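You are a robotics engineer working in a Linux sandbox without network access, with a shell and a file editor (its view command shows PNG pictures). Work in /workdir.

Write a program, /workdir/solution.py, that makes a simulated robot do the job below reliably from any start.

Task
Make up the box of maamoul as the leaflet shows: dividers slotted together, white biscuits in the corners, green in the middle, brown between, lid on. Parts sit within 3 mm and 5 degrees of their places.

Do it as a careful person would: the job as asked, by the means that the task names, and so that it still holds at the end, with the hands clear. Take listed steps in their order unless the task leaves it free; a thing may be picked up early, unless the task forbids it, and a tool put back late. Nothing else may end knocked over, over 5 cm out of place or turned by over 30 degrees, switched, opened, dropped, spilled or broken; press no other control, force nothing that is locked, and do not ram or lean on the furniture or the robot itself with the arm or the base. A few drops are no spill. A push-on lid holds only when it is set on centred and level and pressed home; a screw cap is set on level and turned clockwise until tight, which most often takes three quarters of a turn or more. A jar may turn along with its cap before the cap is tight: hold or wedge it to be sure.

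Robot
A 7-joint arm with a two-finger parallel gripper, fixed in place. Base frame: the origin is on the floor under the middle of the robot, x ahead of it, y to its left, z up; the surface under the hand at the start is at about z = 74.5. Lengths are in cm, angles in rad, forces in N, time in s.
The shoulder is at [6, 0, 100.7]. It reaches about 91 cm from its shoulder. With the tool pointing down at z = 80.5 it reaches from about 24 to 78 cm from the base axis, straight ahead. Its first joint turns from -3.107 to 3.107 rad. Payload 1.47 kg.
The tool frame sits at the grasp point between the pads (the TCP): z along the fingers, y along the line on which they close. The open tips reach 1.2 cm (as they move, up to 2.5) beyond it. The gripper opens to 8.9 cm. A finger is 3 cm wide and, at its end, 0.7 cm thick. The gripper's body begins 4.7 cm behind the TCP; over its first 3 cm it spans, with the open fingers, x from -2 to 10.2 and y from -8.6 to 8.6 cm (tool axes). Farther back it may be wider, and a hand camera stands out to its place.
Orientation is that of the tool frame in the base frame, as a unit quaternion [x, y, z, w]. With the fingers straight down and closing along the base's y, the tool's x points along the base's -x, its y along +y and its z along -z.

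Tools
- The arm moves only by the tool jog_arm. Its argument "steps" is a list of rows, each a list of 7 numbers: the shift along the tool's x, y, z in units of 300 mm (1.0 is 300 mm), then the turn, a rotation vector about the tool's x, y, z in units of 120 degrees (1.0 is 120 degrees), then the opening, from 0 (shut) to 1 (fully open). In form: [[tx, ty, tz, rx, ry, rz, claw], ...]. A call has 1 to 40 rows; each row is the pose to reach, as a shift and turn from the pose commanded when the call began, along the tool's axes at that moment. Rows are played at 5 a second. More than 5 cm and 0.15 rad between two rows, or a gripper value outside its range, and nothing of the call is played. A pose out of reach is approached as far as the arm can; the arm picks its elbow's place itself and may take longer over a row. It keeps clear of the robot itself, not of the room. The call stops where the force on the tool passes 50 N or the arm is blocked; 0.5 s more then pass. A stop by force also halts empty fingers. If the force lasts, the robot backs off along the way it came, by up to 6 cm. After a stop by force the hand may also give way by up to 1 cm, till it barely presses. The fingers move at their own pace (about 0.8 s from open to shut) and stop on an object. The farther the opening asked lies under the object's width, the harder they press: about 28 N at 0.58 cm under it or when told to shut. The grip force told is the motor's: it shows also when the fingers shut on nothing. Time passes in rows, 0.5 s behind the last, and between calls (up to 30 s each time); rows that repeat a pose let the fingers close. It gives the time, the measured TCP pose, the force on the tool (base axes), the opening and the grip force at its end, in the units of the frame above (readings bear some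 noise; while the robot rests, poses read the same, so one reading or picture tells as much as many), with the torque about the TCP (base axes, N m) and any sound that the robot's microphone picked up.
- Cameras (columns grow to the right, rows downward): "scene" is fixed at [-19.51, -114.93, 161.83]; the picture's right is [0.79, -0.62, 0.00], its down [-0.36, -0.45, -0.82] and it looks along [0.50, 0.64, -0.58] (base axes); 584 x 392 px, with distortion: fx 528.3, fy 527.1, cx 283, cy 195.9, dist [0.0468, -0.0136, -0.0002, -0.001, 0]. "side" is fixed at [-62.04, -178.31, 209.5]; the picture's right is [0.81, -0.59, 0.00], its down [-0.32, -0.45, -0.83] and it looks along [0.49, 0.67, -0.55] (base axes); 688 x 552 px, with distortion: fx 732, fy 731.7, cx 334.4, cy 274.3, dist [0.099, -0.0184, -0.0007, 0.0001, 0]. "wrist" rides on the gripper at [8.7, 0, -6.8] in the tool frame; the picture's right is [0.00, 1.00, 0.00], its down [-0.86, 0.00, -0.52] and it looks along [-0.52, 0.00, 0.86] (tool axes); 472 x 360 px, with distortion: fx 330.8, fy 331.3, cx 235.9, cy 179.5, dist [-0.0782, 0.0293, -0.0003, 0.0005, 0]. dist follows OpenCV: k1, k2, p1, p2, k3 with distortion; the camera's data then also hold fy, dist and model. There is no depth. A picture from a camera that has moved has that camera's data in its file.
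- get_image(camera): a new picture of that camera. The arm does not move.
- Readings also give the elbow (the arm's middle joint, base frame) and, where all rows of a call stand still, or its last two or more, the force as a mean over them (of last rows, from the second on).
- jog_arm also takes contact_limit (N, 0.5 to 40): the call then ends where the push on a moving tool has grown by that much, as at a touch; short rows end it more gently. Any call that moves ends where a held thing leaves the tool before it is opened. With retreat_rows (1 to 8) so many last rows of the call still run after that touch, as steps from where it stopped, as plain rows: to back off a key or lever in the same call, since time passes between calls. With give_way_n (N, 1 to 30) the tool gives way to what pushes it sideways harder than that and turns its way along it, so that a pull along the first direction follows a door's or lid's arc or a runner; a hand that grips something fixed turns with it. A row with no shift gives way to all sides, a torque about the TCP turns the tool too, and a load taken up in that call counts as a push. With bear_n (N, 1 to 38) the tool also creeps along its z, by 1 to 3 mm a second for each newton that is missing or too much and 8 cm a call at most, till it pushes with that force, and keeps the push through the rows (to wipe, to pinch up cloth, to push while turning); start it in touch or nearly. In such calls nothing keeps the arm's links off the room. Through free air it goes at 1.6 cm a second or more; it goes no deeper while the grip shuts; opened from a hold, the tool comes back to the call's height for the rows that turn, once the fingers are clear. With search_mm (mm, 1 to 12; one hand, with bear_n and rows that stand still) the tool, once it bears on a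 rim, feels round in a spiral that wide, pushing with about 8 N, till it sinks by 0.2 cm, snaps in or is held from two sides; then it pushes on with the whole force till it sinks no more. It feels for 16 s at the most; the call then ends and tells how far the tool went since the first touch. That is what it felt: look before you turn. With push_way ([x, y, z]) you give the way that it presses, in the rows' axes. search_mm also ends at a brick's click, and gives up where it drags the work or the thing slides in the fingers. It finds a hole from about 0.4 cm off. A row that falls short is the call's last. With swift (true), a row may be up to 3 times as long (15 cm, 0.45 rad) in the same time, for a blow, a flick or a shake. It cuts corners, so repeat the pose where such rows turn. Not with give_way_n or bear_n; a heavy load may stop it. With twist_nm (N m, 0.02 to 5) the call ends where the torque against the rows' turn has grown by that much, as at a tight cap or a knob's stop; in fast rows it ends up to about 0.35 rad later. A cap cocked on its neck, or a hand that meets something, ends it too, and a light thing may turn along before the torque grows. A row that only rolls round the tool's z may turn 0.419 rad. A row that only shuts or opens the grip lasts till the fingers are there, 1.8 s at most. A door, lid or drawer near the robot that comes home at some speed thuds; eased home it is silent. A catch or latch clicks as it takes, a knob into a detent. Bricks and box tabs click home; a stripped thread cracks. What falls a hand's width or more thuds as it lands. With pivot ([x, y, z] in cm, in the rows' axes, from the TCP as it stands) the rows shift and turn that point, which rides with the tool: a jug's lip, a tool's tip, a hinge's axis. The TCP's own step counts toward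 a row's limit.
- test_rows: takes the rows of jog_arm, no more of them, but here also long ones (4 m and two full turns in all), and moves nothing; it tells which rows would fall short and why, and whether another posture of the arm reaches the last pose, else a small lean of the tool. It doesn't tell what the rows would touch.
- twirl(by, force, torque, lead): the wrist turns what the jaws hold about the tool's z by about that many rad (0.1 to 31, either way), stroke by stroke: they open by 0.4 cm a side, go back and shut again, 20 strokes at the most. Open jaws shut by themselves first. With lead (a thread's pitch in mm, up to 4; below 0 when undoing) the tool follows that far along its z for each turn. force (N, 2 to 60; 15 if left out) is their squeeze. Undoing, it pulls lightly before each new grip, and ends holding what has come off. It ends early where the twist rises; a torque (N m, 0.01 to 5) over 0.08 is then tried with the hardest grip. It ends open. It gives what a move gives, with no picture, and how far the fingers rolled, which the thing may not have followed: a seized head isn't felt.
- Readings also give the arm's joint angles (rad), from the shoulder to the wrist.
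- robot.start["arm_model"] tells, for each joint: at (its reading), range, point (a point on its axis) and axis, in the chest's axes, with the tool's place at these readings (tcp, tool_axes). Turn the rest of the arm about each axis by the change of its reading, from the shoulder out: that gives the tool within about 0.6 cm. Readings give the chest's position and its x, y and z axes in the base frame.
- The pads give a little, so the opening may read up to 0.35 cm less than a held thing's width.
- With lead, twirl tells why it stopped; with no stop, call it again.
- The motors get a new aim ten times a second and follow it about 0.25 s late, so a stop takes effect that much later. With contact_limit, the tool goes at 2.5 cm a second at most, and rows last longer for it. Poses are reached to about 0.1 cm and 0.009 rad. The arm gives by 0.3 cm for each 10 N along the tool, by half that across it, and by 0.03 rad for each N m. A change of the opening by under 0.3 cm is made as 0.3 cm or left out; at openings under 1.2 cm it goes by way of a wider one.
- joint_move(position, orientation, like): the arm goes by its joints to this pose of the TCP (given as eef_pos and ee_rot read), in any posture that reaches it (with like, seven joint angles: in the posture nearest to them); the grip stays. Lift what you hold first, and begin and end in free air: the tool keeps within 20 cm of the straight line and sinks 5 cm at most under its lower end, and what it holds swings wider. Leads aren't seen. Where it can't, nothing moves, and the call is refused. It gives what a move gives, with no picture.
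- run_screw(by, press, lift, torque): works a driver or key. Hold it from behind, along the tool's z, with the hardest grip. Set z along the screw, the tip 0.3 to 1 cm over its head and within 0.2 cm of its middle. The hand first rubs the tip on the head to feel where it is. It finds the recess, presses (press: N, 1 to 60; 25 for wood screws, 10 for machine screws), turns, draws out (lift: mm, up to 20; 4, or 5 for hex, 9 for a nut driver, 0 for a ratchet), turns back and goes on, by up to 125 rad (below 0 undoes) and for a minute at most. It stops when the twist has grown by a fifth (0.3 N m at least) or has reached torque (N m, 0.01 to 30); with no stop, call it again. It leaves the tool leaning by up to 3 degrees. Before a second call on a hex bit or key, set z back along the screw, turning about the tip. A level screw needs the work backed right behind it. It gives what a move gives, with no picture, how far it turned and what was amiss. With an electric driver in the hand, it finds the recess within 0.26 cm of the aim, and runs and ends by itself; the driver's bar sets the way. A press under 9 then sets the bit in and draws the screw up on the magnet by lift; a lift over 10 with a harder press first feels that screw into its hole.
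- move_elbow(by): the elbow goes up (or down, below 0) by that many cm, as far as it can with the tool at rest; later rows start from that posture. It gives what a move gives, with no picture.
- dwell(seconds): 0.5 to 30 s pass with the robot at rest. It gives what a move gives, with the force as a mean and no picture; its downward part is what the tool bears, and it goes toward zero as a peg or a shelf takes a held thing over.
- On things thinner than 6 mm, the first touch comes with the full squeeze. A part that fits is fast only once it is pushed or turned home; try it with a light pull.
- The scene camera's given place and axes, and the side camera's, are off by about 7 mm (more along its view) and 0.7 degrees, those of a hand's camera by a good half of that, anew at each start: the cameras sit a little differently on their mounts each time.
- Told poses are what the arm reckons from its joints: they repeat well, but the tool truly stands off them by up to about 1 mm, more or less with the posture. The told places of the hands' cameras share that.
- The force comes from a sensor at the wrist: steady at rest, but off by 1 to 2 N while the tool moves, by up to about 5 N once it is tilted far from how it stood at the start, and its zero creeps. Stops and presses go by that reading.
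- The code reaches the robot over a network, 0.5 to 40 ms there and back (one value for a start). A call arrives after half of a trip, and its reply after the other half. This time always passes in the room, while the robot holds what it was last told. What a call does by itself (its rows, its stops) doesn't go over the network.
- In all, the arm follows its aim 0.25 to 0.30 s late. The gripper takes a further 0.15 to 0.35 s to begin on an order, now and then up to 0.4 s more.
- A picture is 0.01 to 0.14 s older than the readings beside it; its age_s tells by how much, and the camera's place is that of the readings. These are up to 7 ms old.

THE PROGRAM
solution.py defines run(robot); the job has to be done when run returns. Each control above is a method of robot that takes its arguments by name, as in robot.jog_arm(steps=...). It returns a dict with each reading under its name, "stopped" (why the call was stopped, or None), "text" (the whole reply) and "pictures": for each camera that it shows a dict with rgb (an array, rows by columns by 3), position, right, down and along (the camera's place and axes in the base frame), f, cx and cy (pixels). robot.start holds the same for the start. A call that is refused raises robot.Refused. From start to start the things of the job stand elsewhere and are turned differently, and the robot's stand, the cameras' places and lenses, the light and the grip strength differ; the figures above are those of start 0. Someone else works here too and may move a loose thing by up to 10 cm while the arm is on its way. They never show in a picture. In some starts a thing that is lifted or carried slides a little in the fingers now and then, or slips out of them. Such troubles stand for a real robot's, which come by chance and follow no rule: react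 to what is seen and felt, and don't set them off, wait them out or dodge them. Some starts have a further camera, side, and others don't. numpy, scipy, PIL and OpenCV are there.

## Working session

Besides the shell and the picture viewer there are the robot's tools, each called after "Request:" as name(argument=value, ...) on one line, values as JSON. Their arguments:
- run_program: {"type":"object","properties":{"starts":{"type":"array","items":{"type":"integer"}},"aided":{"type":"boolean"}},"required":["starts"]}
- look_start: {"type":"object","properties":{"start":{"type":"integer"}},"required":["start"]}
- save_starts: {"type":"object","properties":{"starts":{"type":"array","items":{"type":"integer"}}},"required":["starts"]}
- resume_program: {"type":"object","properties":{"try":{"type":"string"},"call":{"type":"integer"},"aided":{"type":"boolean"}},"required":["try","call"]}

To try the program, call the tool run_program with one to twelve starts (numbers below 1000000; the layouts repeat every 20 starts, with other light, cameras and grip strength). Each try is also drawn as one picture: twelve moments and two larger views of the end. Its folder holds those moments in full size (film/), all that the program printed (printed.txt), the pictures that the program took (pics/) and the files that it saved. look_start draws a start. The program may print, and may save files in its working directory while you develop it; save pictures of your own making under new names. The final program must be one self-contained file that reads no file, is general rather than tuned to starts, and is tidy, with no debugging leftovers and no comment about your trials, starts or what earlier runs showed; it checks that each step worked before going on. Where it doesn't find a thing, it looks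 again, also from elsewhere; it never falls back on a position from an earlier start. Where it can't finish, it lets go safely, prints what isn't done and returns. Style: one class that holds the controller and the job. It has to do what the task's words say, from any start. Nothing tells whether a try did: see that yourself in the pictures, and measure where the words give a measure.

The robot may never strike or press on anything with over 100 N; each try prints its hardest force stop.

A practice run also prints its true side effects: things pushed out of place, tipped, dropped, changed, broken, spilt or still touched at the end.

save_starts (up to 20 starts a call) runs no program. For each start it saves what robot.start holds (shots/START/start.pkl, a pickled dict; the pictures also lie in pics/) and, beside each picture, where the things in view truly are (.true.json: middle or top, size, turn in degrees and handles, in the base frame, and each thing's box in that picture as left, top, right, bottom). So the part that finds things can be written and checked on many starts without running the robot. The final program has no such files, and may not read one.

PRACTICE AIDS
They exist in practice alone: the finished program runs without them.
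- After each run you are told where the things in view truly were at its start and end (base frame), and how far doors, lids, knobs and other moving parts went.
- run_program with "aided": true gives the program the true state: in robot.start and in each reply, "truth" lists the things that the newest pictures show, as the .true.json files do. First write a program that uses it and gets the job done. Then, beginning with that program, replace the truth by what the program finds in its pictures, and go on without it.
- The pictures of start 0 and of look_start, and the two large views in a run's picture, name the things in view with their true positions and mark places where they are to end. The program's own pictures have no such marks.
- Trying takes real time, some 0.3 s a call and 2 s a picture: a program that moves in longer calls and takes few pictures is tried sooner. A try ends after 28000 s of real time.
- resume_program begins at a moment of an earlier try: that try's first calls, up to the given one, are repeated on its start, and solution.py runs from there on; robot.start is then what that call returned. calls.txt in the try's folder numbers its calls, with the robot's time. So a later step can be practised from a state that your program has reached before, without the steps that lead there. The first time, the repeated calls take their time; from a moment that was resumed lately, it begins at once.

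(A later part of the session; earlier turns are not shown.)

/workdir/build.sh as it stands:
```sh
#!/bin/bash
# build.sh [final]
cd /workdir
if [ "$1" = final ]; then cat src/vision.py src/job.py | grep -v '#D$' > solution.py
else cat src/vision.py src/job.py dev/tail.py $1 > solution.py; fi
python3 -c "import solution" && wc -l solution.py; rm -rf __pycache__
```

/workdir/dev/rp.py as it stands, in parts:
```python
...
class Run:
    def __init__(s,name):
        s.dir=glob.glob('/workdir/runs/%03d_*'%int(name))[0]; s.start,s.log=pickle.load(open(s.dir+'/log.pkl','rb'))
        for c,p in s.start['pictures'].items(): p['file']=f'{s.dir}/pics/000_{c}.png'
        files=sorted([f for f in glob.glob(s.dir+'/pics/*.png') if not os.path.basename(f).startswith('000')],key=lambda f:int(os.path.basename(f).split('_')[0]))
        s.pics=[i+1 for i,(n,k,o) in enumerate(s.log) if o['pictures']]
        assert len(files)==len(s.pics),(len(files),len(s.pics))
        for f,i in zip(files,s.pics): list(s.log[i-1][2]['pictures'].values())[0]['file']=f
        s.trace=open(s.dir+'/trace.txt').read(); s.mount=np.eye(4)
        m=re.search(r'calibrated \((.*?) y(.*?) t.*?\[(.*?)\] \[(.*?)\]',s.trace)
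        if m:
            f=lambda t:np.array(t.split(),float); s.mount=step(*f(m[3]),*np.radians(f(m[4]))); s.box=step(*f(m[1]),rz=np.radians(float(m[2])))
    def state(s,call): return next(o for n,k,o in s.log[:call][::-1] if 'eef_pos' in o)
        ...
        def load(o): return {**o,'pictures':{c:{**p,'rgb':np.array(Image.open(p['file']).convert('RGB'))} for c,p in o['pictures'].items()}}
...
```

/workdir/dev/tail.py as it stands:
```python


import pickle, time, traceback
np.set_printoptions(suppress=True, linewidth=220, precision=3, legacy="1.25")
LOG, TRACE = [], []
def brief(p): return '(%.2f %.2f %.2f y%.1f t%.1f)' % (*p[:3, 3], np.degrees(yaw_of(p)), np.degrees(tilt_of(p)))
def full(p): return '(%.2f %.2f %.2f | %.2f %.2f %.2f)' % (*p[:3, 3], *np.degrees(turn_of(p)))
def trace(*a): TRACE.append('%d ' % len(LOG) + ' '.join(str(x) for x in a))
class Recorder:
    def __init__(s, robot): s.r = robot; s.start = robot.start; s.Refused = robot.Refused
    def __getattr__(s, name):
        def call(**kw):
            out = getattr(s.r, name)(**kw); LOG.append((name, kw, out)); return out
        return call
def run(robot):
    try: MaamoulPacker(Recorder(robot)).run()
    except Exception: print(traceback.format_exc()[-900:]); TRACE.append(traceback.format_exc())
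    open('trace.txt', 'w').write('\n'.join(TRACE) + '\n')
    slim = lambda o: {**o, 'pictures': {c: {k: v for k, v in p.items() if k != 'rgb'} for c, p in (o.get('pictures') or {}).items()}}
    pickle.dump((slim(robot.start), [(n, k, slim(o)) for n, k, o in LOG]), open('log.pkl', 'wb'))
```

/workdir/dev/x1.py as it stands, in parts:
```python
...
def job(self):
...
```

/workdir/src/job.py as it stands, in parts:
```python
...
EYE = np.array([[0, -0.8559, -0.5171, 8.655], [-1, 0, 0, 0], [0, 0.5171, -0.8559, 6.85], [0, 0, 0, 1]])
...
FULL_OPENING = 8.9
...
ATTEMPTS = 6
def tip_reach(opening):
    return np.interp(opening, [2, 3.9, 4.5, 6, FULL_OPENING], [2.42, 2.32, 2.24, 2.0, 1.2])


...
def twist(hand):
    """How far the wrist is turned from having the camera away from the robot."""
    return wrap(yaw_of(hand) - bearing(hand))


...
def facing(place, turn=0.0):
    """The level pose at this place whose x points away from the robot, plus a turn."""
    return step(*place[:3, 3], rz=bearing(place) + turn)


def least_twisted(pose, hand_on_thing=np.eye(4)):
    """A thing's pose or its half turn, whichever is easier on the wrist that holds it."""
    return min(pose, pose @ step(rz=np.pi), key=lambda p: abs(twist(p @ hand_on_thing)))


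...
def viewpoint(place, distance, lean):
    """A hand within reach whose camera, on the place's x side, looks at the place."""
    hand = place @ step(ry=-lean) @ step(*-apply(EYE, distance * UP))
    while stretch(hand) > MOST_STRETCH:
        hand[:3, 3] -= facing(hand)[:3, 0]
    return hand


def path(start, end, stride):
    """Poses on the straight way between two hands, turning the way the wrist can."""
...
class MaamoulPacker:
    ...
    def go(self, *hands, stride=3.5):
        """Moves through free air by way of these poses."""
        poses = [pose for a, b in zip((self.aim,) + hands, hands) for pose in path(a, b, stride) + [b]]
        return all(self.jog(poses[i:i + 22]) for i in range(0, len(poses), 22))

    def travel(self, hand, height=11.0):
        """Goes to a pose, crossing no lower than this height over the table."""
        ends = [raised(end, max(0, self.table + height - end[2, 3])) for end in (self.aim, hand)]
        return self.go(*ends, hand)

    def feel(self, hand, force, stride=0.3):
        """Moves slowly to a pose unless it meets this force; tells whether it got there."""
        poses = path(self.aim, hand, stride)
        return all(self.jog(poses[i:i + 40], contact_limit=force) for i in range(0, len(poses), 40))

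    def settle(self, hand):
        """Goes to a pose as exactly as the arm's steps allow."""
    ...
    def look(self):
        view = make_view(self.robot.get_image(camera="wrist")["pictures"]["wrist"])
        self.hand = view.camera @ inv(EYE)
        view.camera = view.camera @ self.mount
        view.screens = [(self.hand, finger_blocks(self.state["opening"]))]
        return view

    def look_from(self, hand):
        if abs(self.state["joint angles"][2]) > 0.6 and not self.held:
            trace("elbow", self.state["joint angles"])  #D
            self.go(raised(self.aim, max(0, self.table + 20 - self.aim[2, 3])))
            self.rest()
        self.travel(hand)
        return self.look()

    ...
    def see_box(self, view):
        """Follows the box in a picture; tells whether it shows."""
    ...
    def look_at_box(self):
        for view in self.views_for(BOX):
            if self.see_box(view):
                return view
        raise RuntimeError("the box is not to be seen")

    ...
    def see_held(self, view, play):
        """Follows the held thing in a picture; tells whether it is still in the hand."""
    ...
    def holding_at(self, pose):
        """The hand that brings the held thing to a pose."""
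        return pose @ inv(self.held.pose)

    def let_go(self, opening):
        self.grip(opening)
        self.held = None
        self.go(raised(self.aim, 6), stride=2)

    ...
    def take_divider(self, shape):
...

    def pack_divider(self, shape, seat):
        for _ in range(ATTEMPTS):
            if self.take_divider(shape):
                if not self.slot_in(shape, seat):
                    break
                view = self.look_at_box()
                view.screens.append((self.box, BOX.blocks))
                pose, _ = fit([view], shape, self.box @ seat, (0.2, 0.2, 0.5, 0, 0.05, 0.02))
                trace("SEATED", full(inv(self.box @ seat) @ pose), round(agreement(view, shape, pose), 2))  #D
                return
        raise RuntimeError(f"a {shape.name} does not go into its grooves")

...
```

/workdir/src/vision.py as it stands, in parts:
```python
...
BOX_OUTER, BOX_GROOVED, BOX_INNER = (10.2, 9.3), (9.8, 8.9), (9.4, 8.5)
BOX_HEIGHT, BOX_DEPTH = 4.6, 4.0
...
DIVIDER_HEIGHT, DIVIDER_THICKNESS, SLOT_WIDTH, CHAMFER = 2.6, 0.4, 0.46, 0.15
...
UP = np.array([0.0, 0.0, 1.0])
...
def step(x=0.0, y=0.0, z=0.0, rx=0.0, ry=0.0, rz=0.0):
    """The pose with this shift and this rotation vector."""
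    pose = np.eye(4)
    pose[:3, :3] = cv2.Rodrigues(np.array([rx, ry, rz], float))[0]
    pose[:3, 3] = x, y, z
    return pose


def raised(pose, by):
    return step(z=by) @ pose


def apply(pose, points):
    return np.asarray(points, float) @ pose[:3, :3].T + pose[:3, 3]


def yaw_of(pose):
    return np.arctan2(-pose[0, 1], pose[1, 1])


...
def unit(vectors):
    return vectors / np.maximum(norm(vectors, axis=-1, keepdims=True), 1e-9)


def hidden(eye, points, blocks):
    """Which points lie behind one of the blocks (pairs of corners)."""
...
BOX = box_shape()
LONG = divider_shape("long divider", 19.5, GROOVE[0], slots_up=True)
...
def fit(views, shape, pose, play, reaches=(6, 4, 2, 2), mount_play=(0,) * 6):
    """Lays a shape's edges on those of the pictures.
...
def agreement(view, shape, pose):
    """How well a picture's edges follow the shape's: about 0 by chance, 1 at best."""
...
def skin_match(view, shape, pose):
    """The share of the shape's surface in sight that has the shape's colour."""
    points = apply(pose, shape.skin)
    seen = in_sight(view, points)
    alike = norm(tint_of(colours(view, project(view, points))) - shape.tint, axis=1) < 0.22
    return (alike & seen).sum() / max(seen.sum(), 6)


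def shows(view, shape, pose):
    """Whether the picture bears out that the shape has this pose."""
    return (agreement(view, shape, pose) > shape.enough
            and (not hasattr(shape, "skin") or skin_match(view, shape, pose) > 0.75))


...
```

```bash
cd /workdir && cat $(ls -d runs/* | tail -1)/trace.txt
```

```text
4 found box [('(47.51 -21.94 79.38 y90.0 t0.0)', 0.75)]
16 calibrated (47.16 -21.85 79.20 y-90.2 t0.0) [0.094 0.249 0.238] [-0.11  -0.06   0.134] [0.79, 0.75, 0.79, 0.81, 0.81, 0.79]
18 found long divider [('(48.29 0.22 77.58 y1.2 t0.0)', 0.92), ('(48.48 -4.58 77.72 y1.2 t0.0)', 0.9)]
18 elbow [-0.845, -0.641, 0.812, 2.515, 0.712, 0.792, -0.529]
22 near (48.42 -4.56 77.71 y1.1 t0.0) 0.98
24 above (48.41 -4.57 77.72 y1.2 t0.0) 0.92
29 taken (49.75 -4.59 79.44 y1.2 t12.7) [-0.2, 0.0, 0.0] [0.0, -0.02, -0.02] [48.5, -4.5, 77.5] 0 [76.2, 78.8] (48.63 -4.62 79.31 y1.5 t1.2)
34 one end 1 0.3 (51.06 -24.18 82.63 y-90.0 t12.7) [0.5, 0.0, 0.1] [0.0, 0.08, -0.02] [51.2, -22.8, 80.7] 0 [79.4, 82.0] (51.05 -23.28 83.23 y-89.7 t6.9)
37 one end 1 0 (51.06 -24.19 82.32 y-90.0 t12.8) [0.4, 0.2, 0.5] [-0.08, 0.08, -0.04] [51.2, -22.8, 80.4] 0 [79.1, 81.7] (51.05 -23.29 82.93 y-89.7 t6.7)
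40 one end 1 -0.15 (51.07 -24.19 82.31 y-90.0 t13.0) [0.7, 0.5, 2.5] [-0.2, 0.09, -0.03] [51.2, -22.8, 80.4] 0 [79.0, 81.7] (51.06 -23.08 82.37 y-89.7 t1.9)
43 one end 1 -0.3 (51.14 -24.19 82.17 y-90.2 t13.1) [-0.1, 2.1, 5.3] [-0.36, 0.12, -0.07] [51.3, -22.8, 80.2] 1 [78.7, 81.7] (51.14 -23.28 82.74 y-90.0 t4.8)
46 one end 1 -0.5 (51.14 -24.21 81.91 y-90.2 t13.1) [-0.2, 2.4, 5.3] [-0.38, 0.13, -0.1] [51.3, -22.8, 79.9] 3 [78.0, 81.8] (51.14 -23.22 82.45 y-90.0 t3.2)
49 one end 1 -0.8 (51.15 -24.19 81.64 y-90.1 t13.2) [0.0, 2.2, 5.2] [-0.47, 0.07, -0.05] [51.3, -22.8, 79.5] 6 [77.3, 81.8] (51.15 -23.12 82.02 y-89.9 t0.2)
52 up (51.06 -24.24 84.06 y-90.2 t12.5) [0.5, -0.3, 0.0] [0.04, 0.07, -0.02] [51.2, -22.8, 82.0] 5 [79.8, 84.2] (51.05 -23.14 84.41 y-89.9 t0.3)
54 stop stopped in row 15: the force on the tool (56.13 -23.34 82.22 y-90.2 t12.3) [0.3, 0.5, 0.8]
56 levelled (56.04 -23.27 82.21 y-90.2 t12.4) [0.6, 0.0, 0.4] [-0.02, 0.12, -0.05] [56.2, -21.8, 80.4] 0 [79.1, 81.7] (56.03 -22.36 82.94 y-89.9 t7.1)
59 up (56.14 -23.20 84.34 y-90.2 t12.3) [0.9, 0.3, -0.2] [-0.05, 0.14, -0.04] [56.2, -21.8, 82.5] 0 [81.2, 83.8] (56.13 -22.30 85.10 y-89.9 t7.7)
63 one end -1 0.3 (51.07 -22.26 82.66 y-90.2 t12.3) [0.6, 0.3, 0.1] [-0.05, 0.1, -0.03] [51.2, -20.8, 80.8] 0 [79.5, 82.1] (51.07 -21.34 83.36 y-89.9 t6.9)
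66 one end -1 0 (51.00 -22.19 82.34 y-90.2 t12.3) [1.1, 0.2, -0.1] [-0.03, 0.17, -0.04] [51.1, -20.8, 80.5] 0 [79.2, 81.8] (51.00 -21.27 83.04 y-89.9 t6.9)
69 one end -1 -0.15 (51.09 -22.25 82.25 y-90.2 t12.6) [1.0, 0.4, 0.5] [-0.01, 0.1, -0.06] [51.2, -20.8, 80.4] 0 [79.1, 81.7] (51.09 -21.30 82.87 y-90.0 t5.8)
72 one end -1 -0.3 (51.13 -22.26 82.17 y-90.1 t12.2) [0.6, -0.1, 3.1] [0.27, 0.11, -0.02] [51.2, -20.8, 80.4] 0 [79.0, 81.7] (51.12 -21.33 82.84 y-89.8 t6.9)
75 one end -1 -0.5 (51.13 -22.26 81.91 y-90.1 t12.4) [0.4, -1.0, 3.2] [0.24, 0.12, 0.0] [51.2, -20.8, 80.2] 2 [78.6, 81.7] (51.12 -21.35 82.60 y-89.8 t7.6)
78 one end -1 -0.8 (51.11 -22.30 81.53 y-90.1 t12.4) [0.7, 0.0, 3.2] [0.25, 0.13, -0.02] [51.2, -20.9, 79.9] 4 [78.0, 81.8] (51.10 -21.23 81.77 y-89.8 t4.9)
81 up (51.07 -22.19 84.23 y-90.1 t12.8) [0.4, 0.5, 0.1] [-0.07, 0.06, -0.03] [51.2, -20.8, 82.6] 3 [80.7, 84.4] (51.07 -21.11 84.46 y-89.9 t4.7)
83 stop stopped in row 16: the force on the tool (56.17 -23.20 82.15 y-90.2 t13.3) [0.5, 0.0, 1.1]
85 levelled (56.16 -23.33 82.19 y-90.1 t13.0) [1.0, -0.2, 1.9] [-0.19, 0.06, 0.0] [56.3, -21.9, 80.5] 0 [79.1, 81.8] (56.15 -22.48 83.14 y-89.8 t8.6)
88 up (56.16 -23.22 84.31 y-90.1 t12.4) [0.5, 0.5, 0.0] [-0.07, 0.08, -0.03] [56.2, -21.8, 82.6] 1 [81.1, 84.1] (56.15 -22.37 85.25 y-89.8 t9.1)
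90 stop stopped in row 8: the force on the tool  (51.10 -24.23 82.26 y-90.2 t12.3) [0.5, 0.1, 0.7]
92 lim 1 (51.11 -24.24 82.27 y-90.2 t12.4) [0.2, 0.2, 0.8] [-0.05, 0.06, -0.03] [51.2, -22.8, 80.5] 1 [79.1, 82.0] (51.10 -23.35 83.11 y-89.9 t7.8)
94 stop stopped in row 8: the force on the tool  (51.07 -24.21 82.26 y-90.2 t12.3) [0.7, 0.3, 0.9]
96 lim 1.5 (51.08 -24.23 82.26 y-90.2 t12.4) [0.5, 0.2, 0.5] [-0.1, 0.1, -0.05] [51.2, -22.8, 80.5] 1 [79.1, 82.0] (51.08 -23.34 83.08 y-89.9 t7.5)
99 stop stopped in row 16: the force on the tool (56.20 -23.23 82.13 y-90.4 t13.1) [-0.8, 0.9, 3.1]
101 levelled (56.16 -23.32 82.20 y-90.3 t12.6) [1.1, -0.3, 2.1] [-0.23, 0.07, 0.02] [56.3, -21.9, 80.5] 0 [79.1, 81.8] (56.15 -22.43 83.08 y-90.0 t8.1)
104 held long divider (-1.48 0.01 -0.21 | 0.15 12.63 0.17) 0.97 0.41 26.3
104 box (47.16 -21.85 79.21 y-90.1 t0.0) 0.77
105 miss (0.06 -0.01 0.03 | 0.15 0.29 -0.05)
106 stop stopped in row 9: the force on the tool  (50.06 -23.29 82.07 y-90.3 t12.3) [0.5, 0.4, 0.3]
108 entered (50.08 -23.30 82.07 y-90.3 t12.3) [0.4, 0.5, 0.3] [-0.05, 0.06, -0.02] [50.2, -21.9, 80.3] 1 [78.9, 81.7] (50.08 -22.38 82.84 y-90.1 t7.2)
109 stop stopped in row 19: the force on the tool (50.07 -23.25 78.16 y-90.5 t12.7) [0.5, 0.4, 1.1]
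111 home (50.11 -23.27 78.17 y-90.4 t12.4) [0.6, -0.4, 1.8] [-0.17, 0.03, 0.01] [50.3, -21.9, 76.5] 0 [75.1, 77.8] (50.11 -22.39 79.05 y-90.1 t7.4)
115 found short divider [('(46.35 -46.07 77.54 y172.3 t0.0)', 0.97)]
117 near (46.36 -46.08 77.65 y-7.8 t0.0) 1.0
119 above (46.38 -46.03 77.66 y-7.8 t0.0) 0.86
124 taken (46.86 -46.06 79.34 y-7.8 t12.6) [0.2, 0.0, 0.1] [0.0, 0.04, 0.0] [46.5, -45.9, 77.5] 0 [76.2, 78.8] (48.33 -46.24 79.16 y-7.6 t0.0)
129 one end 1 0.3 (48.66 -24.02 82.63 y-0.2 t12.6) [-0.1, -0.3, 0.3] [0.04, 0.0, 0.01] [48.3, -24.0, 80.8] 0 [79.5, 82.1] (50.10 -24.02 82.48 y0.0 t0.2)
132 one end 1 0 (48.68 -24.02 82.33 y-0.3 t12.6) [0.3, 0.1, 0.4] [-0.01, 0.06, -0.01] [48.3, -24.0, 80.5] 0 [79.2, 81.8] (50.15 -24.01 82.20 y-0.0 t0.2)
135 one end 1 -0.15 (48.68 -24.01 82.25 y-0.3 t12.7) [0.3, -0.3, 1.0] [0.01, -0.02, -0.01] [48.3, -24.0, 80.4] 0 [79.1, 81.7] (50.34 -24.01 82.16 y-0.0 t0.9)
138 one end 1 -0.3 (48.69 -24.03 82.21 y-0.2 t13.0) [-0.8, 0.4, 3.7] [0.01, -0.16, 0.03] [48.3, -24.0, 80.3] 0 [79.0, 81.7] (50.29 -24.02 82.09 y0.1 t0.0)
141 one end 1 -0.5 (48.79 -24.11 82.07 y-0.2 t13.5) [-1.6, 0.6, 6.5] [0.06, -0.37, 0.07] [48.4, -24.1, 80.2] 1 [78.7, 81.7] (50.46 -24.11 81.94 y0.1 t1.4)
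144 one end 1 -0.8 (48.76 -24.12 81.55 y-0.2 t13.0) [-0.1, 0.1, 6.0] [-0.01, -0.36, -0.01] [48.4, -24.0, 79.6] 6 [77.4, 81.8] (51.24 -24.11 81.62 y-0.0 t6.6)
147 up (48.64 -23.98 83.94 y-0.2 t11.9) [0.4, -0.3, 0.3] [0.04, 0.08, 0.01] [48.2, -24.0, 82.0] 5 [79.9, 84.1] (51.26 -23.98 83.97 y-0.1 t5.4)
149 stop stopped in row 15: the force on the tool (47.58 -31.68 82.15 y-0.1 t12.1) [-0.2, 0.2, 1.1]
151 levelled (47.65 -31.65 82.15 y-0.2 t12.2) [0.3, 0.0, 0.6] [0.01, 0.09, -0.01] [47.2, -31.6, 80.4] 0 [79.1, 81.7] (49.50 -31.64 82.14 y0.0 t0.0)
154 up (47.66 -31.70 84.42 y-0.2 t12.4) [0.2, -0.2, 0.1] [0.04, 0.02, -0.01] [47.2, -31.6, 82.7] 0 [81.3, 84.0] (49.36 -31.69 84.44 y-0.0 t0.0)
158 one end -1 0.3 (46.71 -24.02 82.75 y-0.2 t12.5) [0.3, 0.5, 0.5] [-0.07, 0.06, -0.01] [46.3, -24.0, 81.0] 0 [79.7, 82.3] (47.10 -24.01 82.68 y-0.0 t0.0)
161 one end -1 0 (46.72 -24.01 82.39 y-0.2 t12.5) [0.3, -0.2, 0.3] [0.02, 0.05, 0.0] [46.3, -24.0, 80.6] 0 [79.3, 82.0] (48.54 -24.00 82.35 y-0.0 t0.0)
164 one end -1 -0.15 (46.73 -24.00 82.19 y-0.2 t12.5) [-0.4, 0.1, 0.6] [-0.01, -0.02, -0.02] [46.3, -24.0, 80.4] 0 [79.1, 81.8] (48.43 -24.00 82.15 y-0.0 t0.0)
167 one end -1 -0.3 (46.74 -24.02 82.14 y-0.2 t12.2) [0.9, -0.3, 2.3] [0.04, 0.15, 0.01] [46.3, -24.0, 80.4] 0 [79.1, 81.7] (48.37 -24.02 82.09 y0.0 t0.0)
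170 one end -1 -0.5 (46.73 -24.03 82.00 y-0.2 t12.1) [1.5, -0.5, 4.7] [0.07, 0.33, 0.01] [46.3, -24.0, 80.3] 1 [78.8, 81.7] (48.35 -24.03 81.93 y0.0 t0.8)
173 one end -1 -0.8 (46.70 -24.04 81.59 y-0.3 t12.1) [1.6, 0.2, 4.3] [0.01, 0.33, -0.01] [46.3, -24.0, 80.0] 3 [78.1, 81.8] (45.99 -24.03 81.69 y-0.1 t3.6)
176 up (46.65 -24.00 84.14 y-0.3 t12.8) [0.1, -0.1, 0.2] [0.01, 0.03, 0.0] [46.2, -24.0, 82.5] 3 [80.8, 84.2] (47.22 -24.00 84.11 y-0.0 t2.4)
178 stop stopped in row 15: the force on the tool (47.57 -31.77 82.10 y-0.2 t13.3) [0.0, 0.2, 1.4]
180 levelled (47.64 -31.65 82.15 y-0.2 t13.0) [0.8, -0.5, 2.2] [0.01, -0.14, -0.02] [47.3, -31.6, 80.5] 1 [79.1, 81.9] (47.17 -31.64 82.20 y-0.0 t0.0)
183 up (47.62 -31.68 84.29 y-0.2 t12.4) [0.4, -0.1, 0.5] [0.0, 0.06, 0.0] [47.2, -31.6, 82.7] 1 [81.2, 84.2] (48.17 -31.67 84.43 y0.0 t2.1)
185 stop stopped in row 7: the force on the tool  (48.70 -24.10 82.25 y-0.2 t12.3) [-0.2, -0.4, 0.7]
187 lim 1 (48.72 -24.05 82.22 y-0.2 t12.4) [0.0, -0.6, 0.5] [0.09, -0.01, 0.02] [48.3, -24.0, 80.6] 1 [79.1, 82.1] (49.23 -24.05 82.30 y0.0 t1.9)
189 stop stopped in row 10: the force on the tool (48.66 -24.02 82.24 y-0.2 t12.4) [0.0, 0.1, 1.1]
191 lim 1.5 (48.69 -23.99 82.22 y-0.2 t12.4) [0.2, 0.1, 1.0] [0.02, 0.02, 0.01] [48.3, -24.0, 80.6] 1 [79.1, 82.0] (49.06 -23.99 82.27 y0.0 t1.6)
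194 stop stopped in row 16: the force on the tool (47.68 -31.75 82.10 y-0.1 t12.9) [0.3, 0.1, 1.5]
196 levelled (47.73 -31.74 82.16 y-0.1 t12.5) [0.3, -0.3, 2.4] [0.06, -0.11, 0.02] [47.3, -31.7, 80.5] 1 [79.1, 81.9] (48.20 -31.74 82.28 y0.2 t1.7)
199 held short divider (-0.48 0.00 -0.42 | 0.08 12.54 0.25) 0.96 0.41 26.0
199 box (47.14 -21.87 79.22 y-90.2 t0.0) 0.75
200 miss (0.08 0.01 0.03 | -0.03 0.37 -0.11)
201 stop stopped in row 11: the force on the tool (47.57 -25.04 81.86 y-0.6 t12.2) [0.3, 0.1, 0.8]
203 entered (47.60 -25.05 81.85 y-0.6 t12.3) [0.2, 0.0, 0.4] [-0.01, 0.06, -0.01] [47.2, -25.0, 80.2] 1 [78.7, 81.6] (48.18 -25.05 81.90 y-0.4 t1.5)
204 stop stopped in row 19: the force on the tool (47.55 -25.06 78.12 y-0.4 t12.7) [-0.4, -0.4, 1.5]
206 home (47.58 -25.07 78.11 y-0.4 t12.7) [0.6, 0.0, 1.9] [0.01, -0.09, 0.01] [47.1, -25.0, 76.4] 0 [75.1, 77.8] (48.04 -25.07 78.17 y-0.2 t0.0)
```

```bash
cd /workdir
cat > dev/ed.py <<'E'
import re
class F:
    def __init__(s,p): s.p=p; s.t=open(p).read()
    def r(s,a,b):
        assert s.t.count(a)==1,(s.t.count(a),a); s.t=s.t.replace(a,b); return s
    def d(s,name,new):
        """replace a whole def (method or function)"""
        m=re.search(r'^( *)(@staticmethod\n *)?def %s\(.*?(?=\n\n+\1[^ \n]|\n\n\n|\Z)'%name,s.t,re.S|re.M); assert m,name
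        s.t=s.t[:m.start()]+new.strip('\n')+s.t[m.end():]; return s
    def w(s): open(s.p,'w').write(s.t)
E
python3 - <<'E'
import sys; sys.path.insert(0,'dev'); from ed import F
f=F('src/job.py')
f.r('''        if abs(self.state["joint angles"][2]) > 0.6 and not self.held:''','''        if abs(apply(inv(facing(self.hand)), self.state["elbow"])[1]) > 12 and not self.held:''')
f.d('slot_in','''
    def level_divider(self, seat):
        """Presses the held divider on the rim beside its seat, which levels it in the fingers."""
        sideways = unit(seat[:2, 3])
        wall = step(*sideways * BOX_GROOVED, DIVIDER_HEIGHT, rz=yaw_of(seat))
        hand = self.holding_at(self.box @ wall)
        self.travel(raised(hand, 3), 0)
        self.feel(raised(hand, -1), 10, stride=0.2)
        self.held.pose = inv(self.hand) @ self.box @ wall
        trace("levelled", full(self.held.pose))  #D
        self.go(raised(self.aim, 1.5))

    def slot_in(self, seat):
        """Brings the held divider over its grooves and pushes it home."""
        seat = inv(self.box) @ least_twisted(self.box @ seat)
        for across, turn in ((0, 0), (0, 0), (0.08, 0), (-0.08, 0), (0, 0.008), (0, -0.008)):
            self.travel(self.holding_at(raised(self.box @ seat, BOX_DEPTH + 1.2)), 9.5)
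            view = self.look()
            if not (self.see_held(view, (1, 0.1, 0, 0, 0, 0.01)) and self.see_box(view)):
                return False
            home = self.holding_at(self.box @ seat @ step(y=across, rz=turn))
            self.settle(raised(home, BOX_DEPTH + 1.0))
            trace("miss", full(inv(raised(home, 5)) @ self.hand))  #D
            free = self.state["force"][2]
            if self.feel(raised(self.aim, -2.0), 10, stride=0.2) and self.state["force"][2] < free + 2:
                trace("entered", self.state["force"], self.state["wrist_torque"])  #D
                self.feel(raised(self.aim, -BOX_DEPTH), 12, stride=0.25)
                trace("short by", full(inv(home) @ self.hand), self.state["force"], self.state["wrist_torque"])  #D
                if self.hand[2, 3] < home[2, 3] + 2.2:
                    self.let_go(1.4)
                    return True
            trace("ON THE RIM", self.state["force"], self.state["wrist_torque"])  #D
            self.go(raised(self.aim, 2.5), stride=0.6)
            self.level_divider(seat)
        return False

    def inspect(self, shape, seat, play):
        """Looks across a thing in the box; gives its offset from its seat, or None."""
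        place = self.box @ seat
        if shape.round:
            view = self.look_from(viewpoint(facing(place) @ step(x=-2), 20, 0.3))
        else:
            view = self.look_from(viewpoint(least_twisted(place @ step(rz=np.pi / 2)), 24, 0))
        if not self.see_box(view):
            view = self.look_at_box()
        view.screens += [(self.box @ s, other.blocks) for other, s in self.packed + [(BOX, step())]]
        pose, _ = fit([view], shape, self.box @ seat, play, (12, 8, 5, 3, 2))
        trace("SEATED", shape.name, full(inv(self.box @ seat) @ pose), round(agreement(view, shape, pose), 2), skin_match(view, shape, pose))  #D
        return inv(self.box @ seat) @ pose if shows(view, shape, pose) else None
''')
f.d('pack_divider','''
    def pack_divider(self, shape, seat):
        for _ in range(ATTEMPTS):
            if self.take_divider(shape):
                if not self.slot_in(seat):
                    break
                self.inspect(shape, seat, (0.03, 0.01, 1, 0, 0.1, 0))
                return
        raise RuntimeError(f"a {shape.name} does not go into its grooves")
''')
a=f.t.index("                view = self.look_at_box()\n                view.screens += [(self.box, BOX.blocks)]"); b=f.t.index("                return\n",a)
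f.t=f.t[:a]+"                self.inspect(shape, seat, (1, 1, 0, 0, 0, 0))\n"+f.t[b:]
f.w()
E
./build.sh
```

```text
925 solution.py
```

Request:
run_program(starts=[0,1], aided=true)

```text
start 0: the program ran to its end; ended at 145 s after 81 calls; force stops 0; side effects: sweets short1 is still touched; picture: runs/010_start0/film.png
truly, at the start (base frame, cm): inlaid box middle [47.3, -21.8, 76.8], turned -90.0 degrees; long divider middle [48.4, 0.3, 76.3], turned 1.0 degrees; short divider middle [47.1, -41.5, 76.3], turned -8.0 degrees; long divider middle [48.5, -4.5, 76.3], turned 1.0 degrees; short divider middle [46.5, -46.0, 76.3], turned -8.0 degrees; walnut maamoul middle [40.6, 18.4, 76.3], turned -89.0 degrees; walnut maamoul middle [40.7, 12.4, 76.3], turned -52.0 degrees; walnut maamoul middle [48.1, 18.5, 76.3], turned -15.0 degrees; walnut maamoul middle [55.6, 18.6, 76.3], turned 22.0 degrees; date maamoul middle [40.8, 6.4, 76.0], turned -89.0 degrees; date maamoul middle [48.2, 12.5, 76.0], turned -52.0 degrees; date maamoul middle [47.0, 5.3, 76.0], turned -123.0 degrees; date maamoul middle [55.7, 12.6, 76.0], turned 22.0 degrees; pistachio maamoul middle [56.7, 4.8, 76.1], turned -99.0 degrees; inlaid box lid middle [44.8, -58.5, 76.6], turned -8.0 degrees; maamoul tray middle [48.3, 7.3, 75.1], turned -89.0 degrees
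truly, at the end (base frame, cm): inlaid box middle [47.2, -21.8, 76.8], turned -90.0 degrees; long divider middle [44.4, -21.7, 76.4], turned -90.0 degrees; short divider middle [47.1, -41.5, 76.3], turned -8.0 degrees; long divider middle [50.2, -21.8, 76.4], turned -90.0 degrees; short divider middle [47.6, -25.0, 81.7], turned 0.0 degrees; walnut maamoul middle [40.6, 18.3, 76.3], turned -89.0 degrees; walnut maamoul middle [40.7, 12.3, 76.3], turned -52.0 degrees; walnut maamoul middle [48.1, 18.5, 76.3], turned -15.0 degrees; walnut maamoul middle [55.6, 18.6, 76.3], turned 22.0 degrees; date maamoul middle [40.8, 6.3, 76.0], turned -89.0 degrees; date maamoul middle [48.2, 12.5, 76.0], turned -52.0 degrees; date maamoul middle [47.0, 5.3, 76.0], turned -123.0 degrees; date maamoul middle [55.7, 12.6, 76.0], turned 22.0 degrees; pistachio maamoul middle [56.7, 4.8, 76.1], turned -99.0 degrees; inlaid box lid middle [44.8, -58.5, 76.6], turned -8.0 degrees; maamoul box leaflet middle [76.2, -16.6, 87.8], turned -94.0 degrees
Stopped: a short divider does not go into its grooves. Not in place: short divider, short divider, white biscuit, white biscuit, white biscuit, white biscuit, brown biscuit, brown biscuit, brown biscuit, brown biscuit, green biscuit, lid.

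start 1: the program ran to its end; ended at 119 s after 69 calls; force stops 0; side effects: sweets short1 is still touched; picture: runs/010_start1/film.png
truly, at the start (base frame, cm): inlaid box middle [53.1, -8.1, 76.8], turned -90.0 degrees; long divider middle [48.0, 14.8, 76.3], turned -2.0 degrees; short divider middle [42.9, -26.4, 76.3], turned 9.0 degrees; long divider middle [47.8, 10.0, 76.3], turned -2.0 degrees; short divider middle [43.6, -30.9, 76.3], turned 9.0 degrees; walnut maamoul middle [41.2, 33.3, 76.3], turned -92.0 degrees; walnut maamoul middle [41.0, 27.3, 76.3], turned -55.0 degrees; walnut maamoul middle [48.7, 33.0, 76.3], turned -18.0 degrees; walnut maamoul middle [56.2, 32.7, 76.3], turned 19.0 degrees; date maamoul middle [40.7, 21.3, 76.0], turned -92.0 degrees; date maamoul middle [48.5, 27.0, 76.0], turned -55.0 degrees; date maamoul middle [48.2, 21.0, 76.0], turned -18.0 degrees; date maamoul middle [56.0, 26.7, 76.0], turned 19.0 degrees; pistachio maamoul middle [55.7, 20.7, 76.1], turned -92.0 degrees; inlaid box lid middle [45.7, -43.3, 76.6], turned 9.0 degrees; maamoul tray middle [48.3, 21.8, 75.1], turned -92.0 degrees
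truly, at the end (base frame, cm): inlaid box middle [53.1, -8.3, 76.8], turned -90.0 degrees; long divider middle [50.3, -8.2, 76.4], turned -90.0 degrees; short divider middle [42.9, -26.4, 76.3], turned 9.0 degrees; long divider middle [56.0, -8.2, 76.4], turned -90.0 degrees; short divider middle [53.2, -11.5, 81.6], turned 0.0 degrees; walnut maamoul middle [41.2, 33.3, 76.3], turned -92.0 degrees; walnut maamoul middle [41.0, 27.3, 76.3], turned -55.0 degrees; walnut maamoul middle [48.7, 33.0, 76.3], turned -18.0 degrees; walnut maamoul middle [56.2, 32.7, 76.3], turned 19.0 degrees; date maamoul middle [40.7, 21.3, 76.0], turned -92.0 degrees; date maamoul middle [48.5, 27.0, 76.0], turned -55.0 degrees; date maamoul middle [48.2, 21.0, 76.0], turned -18.0 degrees; date maamoul middle [56.0, 26.7, 76.0], turned 19.0 degrees; pistachio maamoul middle [55.7, 20.7, 76.1], turned -92.0 degrees; inlaid box lid middle [45.7, -43.3, 76.6], turned 9.0 degrees; maamoul box leaflet middle [79.3, 1.1, 87.8], turned -85.0 degrees
Stopped: a short divider does not go into its grooves. Not in place: short divider, short divider, white biscuit, white biscuit, white biscuit, white biscuit, brown biscuit, brown biscuit, brown biscuit, brown biscuit, green biscuit, lid.
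```

```bash
cd /workdir; cut -c1-170 $(ls -d runs/* | tail -2 | head -1)/trace.txt
```

```text
4 found box [('(47.51 -21.94 79.39 y90.0 t0.0)', 0.74)]
16 calibrated (47.16 -21.85 79.20 y-90.0 t0.0) [0.084 0.254 0.235] [-0.1   -0.036  0.03 ] [0.78, 0.75, 0.77, 0.8, 0.82, 0.8]
18 found long divider [('(48.28 0.22 77.62 y1.3 t0.0)', 0.93), ('(48.48 -4.58 77.72 y1.3 t0.0)', 0.91)]
18 elbow [-0.838, -0.637, 0.805, 2.517, 0.71, 0.791, -0.525]
22 near (48.43 -4.56 77.72 y1.3 t0.0) 0.96
24 above (48.40 -4.56 77.73 y1.3 t0.0) 0.87
29 held long divider (-1.39 0.00 -0.22 | -0.05 12.52 0.30) 0.95 0.41 25.5
29 box (47.15 -21.86 79.22 y-90.0 t0.0) 0.75
30 miss (-0.01 -0.03 -0.02 | 0.12 0.02 -0.01)
31 entered [0.6, 0.0, 0.0] [-0.02, 0.08, -0.03]
32 stop stopped in row 17: the force on the tool (50.07 -23.22 78.36 y-90.3 t12.7) [0.3, 0.5, 1.3]
32 short by (0.05 0.04 0.02 | 0.12 -0.15 -0.01) [0.3, 0.5, 1.3] [-0.09, 0.09, -0.04]
36 box (47.17 -21.87 79.20 y-90.0 t0.0) 0.74
36 SEATED long divider (-0.02 0.00 -0.09 | 0.00 -0.03 -0.00) 0.93 1.0
38 found long divider [('(48.35 0.20 77.61 y1.2 t0.0)', 0.95)]
40 near (48.36 0.21 77.70 y1.3 t0.0) 0.98
42 above (48.34 0.21 77.71 y1.3 t0.0) 0.98
47 held long divider (-1.41 0.00 -0.34 | -0.17 12.63 0.31) 0.95 0.41 25.9
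47 box (47.17 -21.80 79.22 y-90.0 t0.0) 0.79
48 miss (-0.03 -0.02 0.04 | -0.17 -0.03 0.01)
49 entered [1.0, 0.3, 0.2] [-0.05, 0.14, -0.04]
50 stop stopped in row 17: the force on the tool (44.26 -23.08 78.43 y-90.4 t12.8) [0.0, 0.2, 1.8]
50 short by (-0.03 0.01 -0.02 | -0.26 -0.12 -0.06) [0.0, 0.2, 1.8] [0.02, 0.11, -0.03]
54 box (47.19 -21.80 79.21 y-90.0 t0.0) 0.67
54 SEATED long divider (-0.04 0.00 -0.06 | 0.00 0.11 -0.00) 0.93 1.0
56 found short divider [('(46.35 -46.07 77.60 y172.4 t0.0)', 0.97)]
58 near (46.34 -46.07 77.64 y-7.7 t0.0) 1.0
60 above (46.33 -46.07 77.65 y-7.7 t0.0) 0.87
65 held short divider (-0.32 0.01 -0.57 | -0.25 12.64 0.28) 0.97 0.41 26.2
65 box (47.14 -21.82 79.22 y-90.0 t0.0) 0.72
66 miss (-0.09 0.02 0.03 | -0.13 0.01 -0.01)
67 ON THE RIM [2.4, 0.7, 3.1] [0.01, 0.24, -0.02]
70 stop stopped in row 20: the force on the tool (47.31 -31.74 82.35 y-0.3 t13.2) [-0.2, 0.2, 1.7]
70 levelled (-0.30 0.11 -0.47 | -0.23 13.21 0.30)
73 held short divider (-0.89 0.01 -0.34 | -0.24 13.21 0.22) 0.97 0.41 26.2
73 box (47.08 -21.82 79.21 y-90.2 t0.0) 0.72
74 miss (0.02 0.04 -0.01 | -0.10 0.24 0.08)
75 ON THE RIM [-1.7, 0.9, 5.6] [-0.01, -0.36, 0.05]
78 stop stopped in row 19: the force on the tool (47.92 -31.65 82.24 y-0.3 t12.7) [-0.3, 0.1, 1.3]
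78 levelled (-0.95 0.02 -0.22 | -0.14 12.74 0.16)
81 held short divider (-1.34 -0.00 -0.13 | -0.11 12.74 0.35) 0.93 0.41 25.6
```

```bash
cd /workdir && sed -i "s|s.dir=glob.glob('/workdir/runs/%03d_\*'%int(name))\[0\]|s.dir='/workdir/runs/%03d_start%d'%tuple(map(int,str(name).split('.')))|" dev/rp.py && python3 dev/rp.py 10.0 46 81 1; tail -14 runs/010_start1/trace.txt
```

```text
44 above (48.10 14.83 77.69 y-2.1 t0.0) 0.92
49 held long divider (-1.46 0.04 -0.24 | -0.09 12.74 0.02) 0.87 0.4 26.2
49 box (53.23 -8.20 79.11 y-89.8 t0.0) 0.77
50 miss (0.02 -0.05 -0.03 | -0.12 0.24 -0.12)
51 entered [0.1, 0.2, -0.2] [-0.05, 0.02, 0.0]
52 stop stopped in row 16: the force on the tool (50.37 -9.58 78.36 y-90.0 t12.5) [0.0, 0.6, 0.2]
52 short by (0.02 0.08 0.10 | -0.12 0.24 -0.12) [0.0, 0.6, 0.2] [-0.11, 0.03, -0.01]
56 box (53.22 -8.20 79.10 y-89.8 t0.0) 0.66
56 SEATED long divider (-0.01 0.00 -0.01 | -0.00 0.06 0.00) 0.92 1.0
58 searching short divider 0
60 found short divider [('(43.58 -30.86 77.51 y9.5 t0.0)', 0.93)]
62 near (43.72 -30.85 77.62 y9.5 t0.0) 0.99
64 above (43.71 -30.84 77.62 y9.5 t0.0) 0.81
69 held short divider (-0.56 0.05 -0.43 | -0.11 12.56 -0.08) 0.37 0.4 26.2
```

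View /workdir/v/s.png

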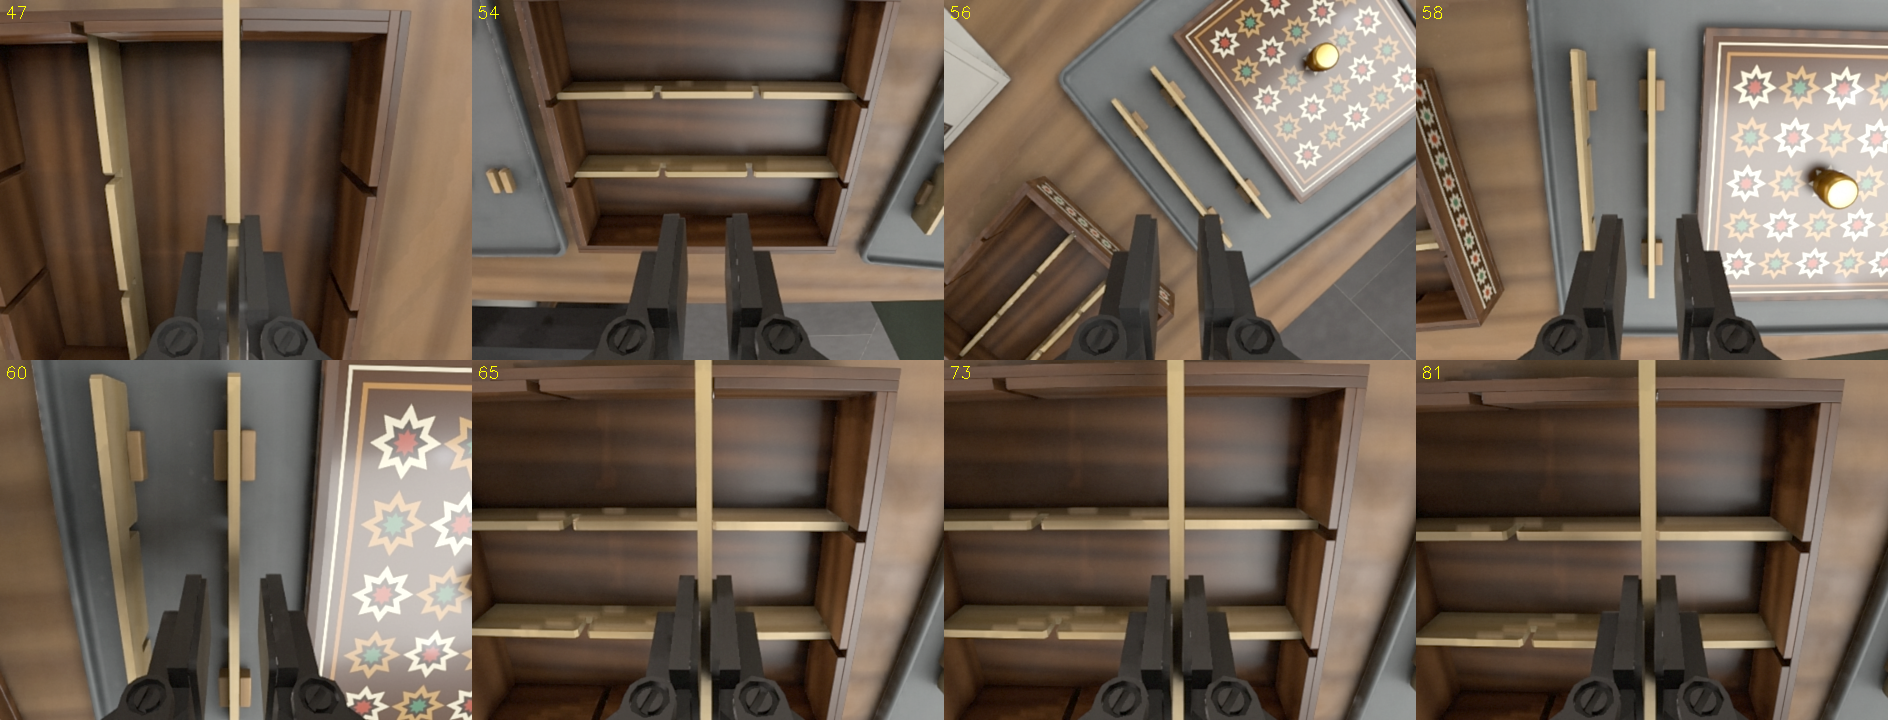

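```bash
cd /workdir && python3 dev/rp.py 10.1 48 81 1; python3 - <<'E'
import pickle,re,collections
s,log=pickle.load(open('runs/009_start0/log.pkl','rb'))
print(log[203][2]['text']); print(collections.Counter(k for n,kw,o in log for k in o))
E
```

```text
time: 244.6
eef_pos: [47.64, -25.03, 78.1]
ee_rot: [0.994, -0.004, 0.111, -0.001]
force: [-0.4, -0.4, 1.5]
wrist_torque: [0.07, -0.06, 0.01]
opening: 0.41
finger_force: 26.2
joint angles: [-0.384, 0.297, -0.157, 2.334, 0.469, 0.358, -0.949]
elbow: [18.31, -5.79, 127.19]
joints allow a turn about the tool's z of: [4.363, -3.316]
chest position: [0.02, 0.0, 100.7]
chest axes: [[1.0, 0.0, 0.0], [0.0, 1.0, 0.0], [0.0, 0.0, 1.0]]
stopped in row 19: the force on the tool changed by as much as was asked; the commanded pose now lies on the row's line, as far along as the tool got
Counter({'stopped': 208, 'text': 208, 'truth': 208, 'pictures': 208, 'time': 144, 'eef_pos': 144, 'ee_rot': 144, 'force': 144, 'wrist_torque': 144, 'opening': 144, 'finger_force': 144, 'joint angles': 144, 'elbow': 144, 'chest position': 144, 'chest axes': 144, "joints allow a turn about the tool's z of": 142, 'mean force': 68, 'taken': 64, 'stopped in row 15': 3, 'stopped in row 16': 3, 'stopped in row 8': 2, 'stopped in row 19': 2, 'stopped in row 9': 1, 'stopped in row 7': 1, 'stopped in row 10': 1, 'stopped in row 11': 1})
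```

View /workdir/v/s.png

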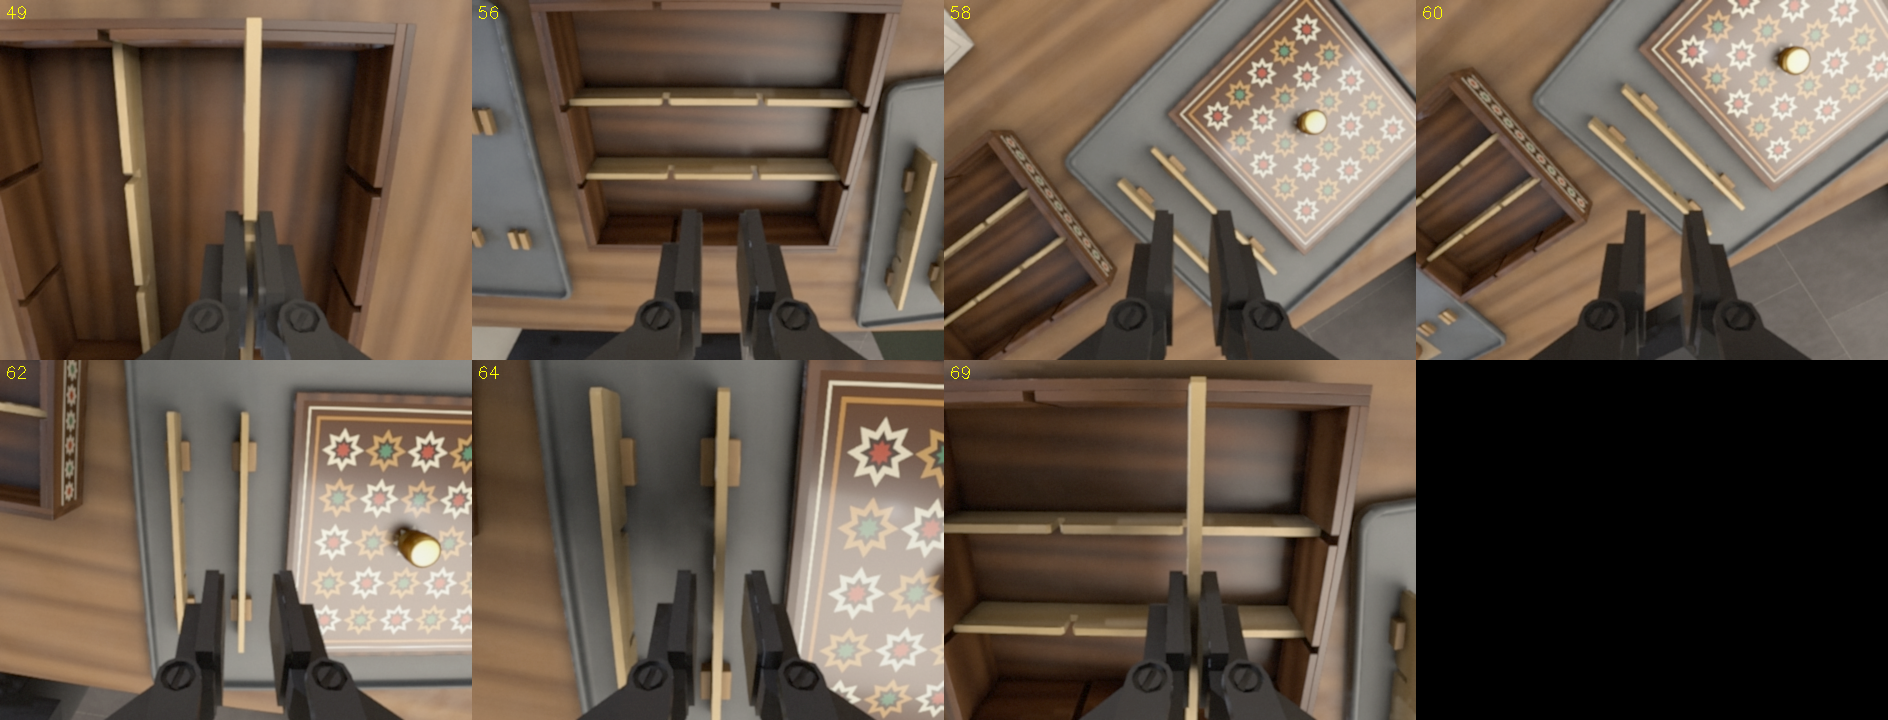

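```bash
cd /workdir && python3 - <<'E'
import sys; sys.path.insert(0,'dev'); from ed import F
f=F('src/vision.py')
f.r("""((a, s * t, -h), (b, s * t, -h), round(b - a), 0) for a, b in feet]
""","""((a, s * t, -h), (b, s * t, -h), round(2 * (b - a)), 0) for a, b in feet]
        lines.append(((s * end, -0.1, c - h), (s * end, 0.1, c - h), 3, 0))
""")
f.r("""        keep &= ~hidden(eye, points, shape.blocks)
""","""        keep &= ~hidden(eye, points, shape.blocks)
    if hasattr(shape, "end"):
        # Over a side that shows only as a sliver, a top edge is too like the foot's.
        side_shows = (unit(eye - points) * np.cross(along, UP)).sum(1) * signs
        keep &= (side_shows <= 0) | (side_shows > 0.15)
""")
f.w()
f=F('src/job.py')
f.r("tips = step(x=shape.end - 7.9, z=-1.8, ry=-0.22)","""tips = step(z=-1.6, ry=-0.22)
        tips[0, 3] = shape.end - 0.8 - (tips @ step(z=tip_reach(0)) @ EYE @ self.mount)[0, 3]""")
f.r("""                self.feel(raised(self.aim, -BOX_DEPTH), 12, stride=0.25)
""","""                # Fingers on a short divider have to stay above the long one that they cross.
                lowest = home[2, 3] + (-0.6 if self.held.shape is LONG else 1.55)
                self.feel(raised(self.aim, lowest - self.aim[2, 3]), 12, stride=0.25)
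""")
f.r("""                self.inspect(shape, seat, (0.03""","""                self.press_divider(seat)
                self.inspect(shape, seat, (0.03""")
f.r("""    def inspect(""",'''    def press_divider(self, seat, along=0.0):
        """Pushes a divider down with the shut fingertips, set askew across its top edge."""
        tips = least_twisted(self.box @ seat @ step(x=along))
        hand = tips @ step(z=tip_reach(0), rz=-np.copysign(0.6, twist(tips)))
        self.opening = 0.0
        self.travel(raised(hand, 3.5), 0)
        self.feel(raised(hand, -0.6), 8, stride=0.25)
        trace("pressed", full(inv(hand) @ self.hand))  #D

    def inspect(''')
f.r("""        place = self.last_seen[shape.name]
""","""        place = self.last_seen[shape.name]
        if not self.held:
            self.rise(10)
            self.opening = FULL_OPENING
""")
f.r("self.go(raised(self.aim, max(0, self.table + 20 - self.aim[2, 3])))","self.rise(20)")
f.r("""    def feel(""",'''    def rise(self, height):
        """Goes straight up, if the hand is under this height over the table."""
        if self.aim[2, 3] < self.table + height - 0.5:
            self.go(raised(self.aim, self.table + height - self.aim[2, 3]), stride=2)

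    def feel(''')
f.r("""        self.go(raised(self.aim, 1.2), stride=0.6)
        return True""","""        return self.go(raised(self.aim, 1.2), stride=0.6)""")
f.w()
E
./build.sh
```

```text
950 solution.py
```

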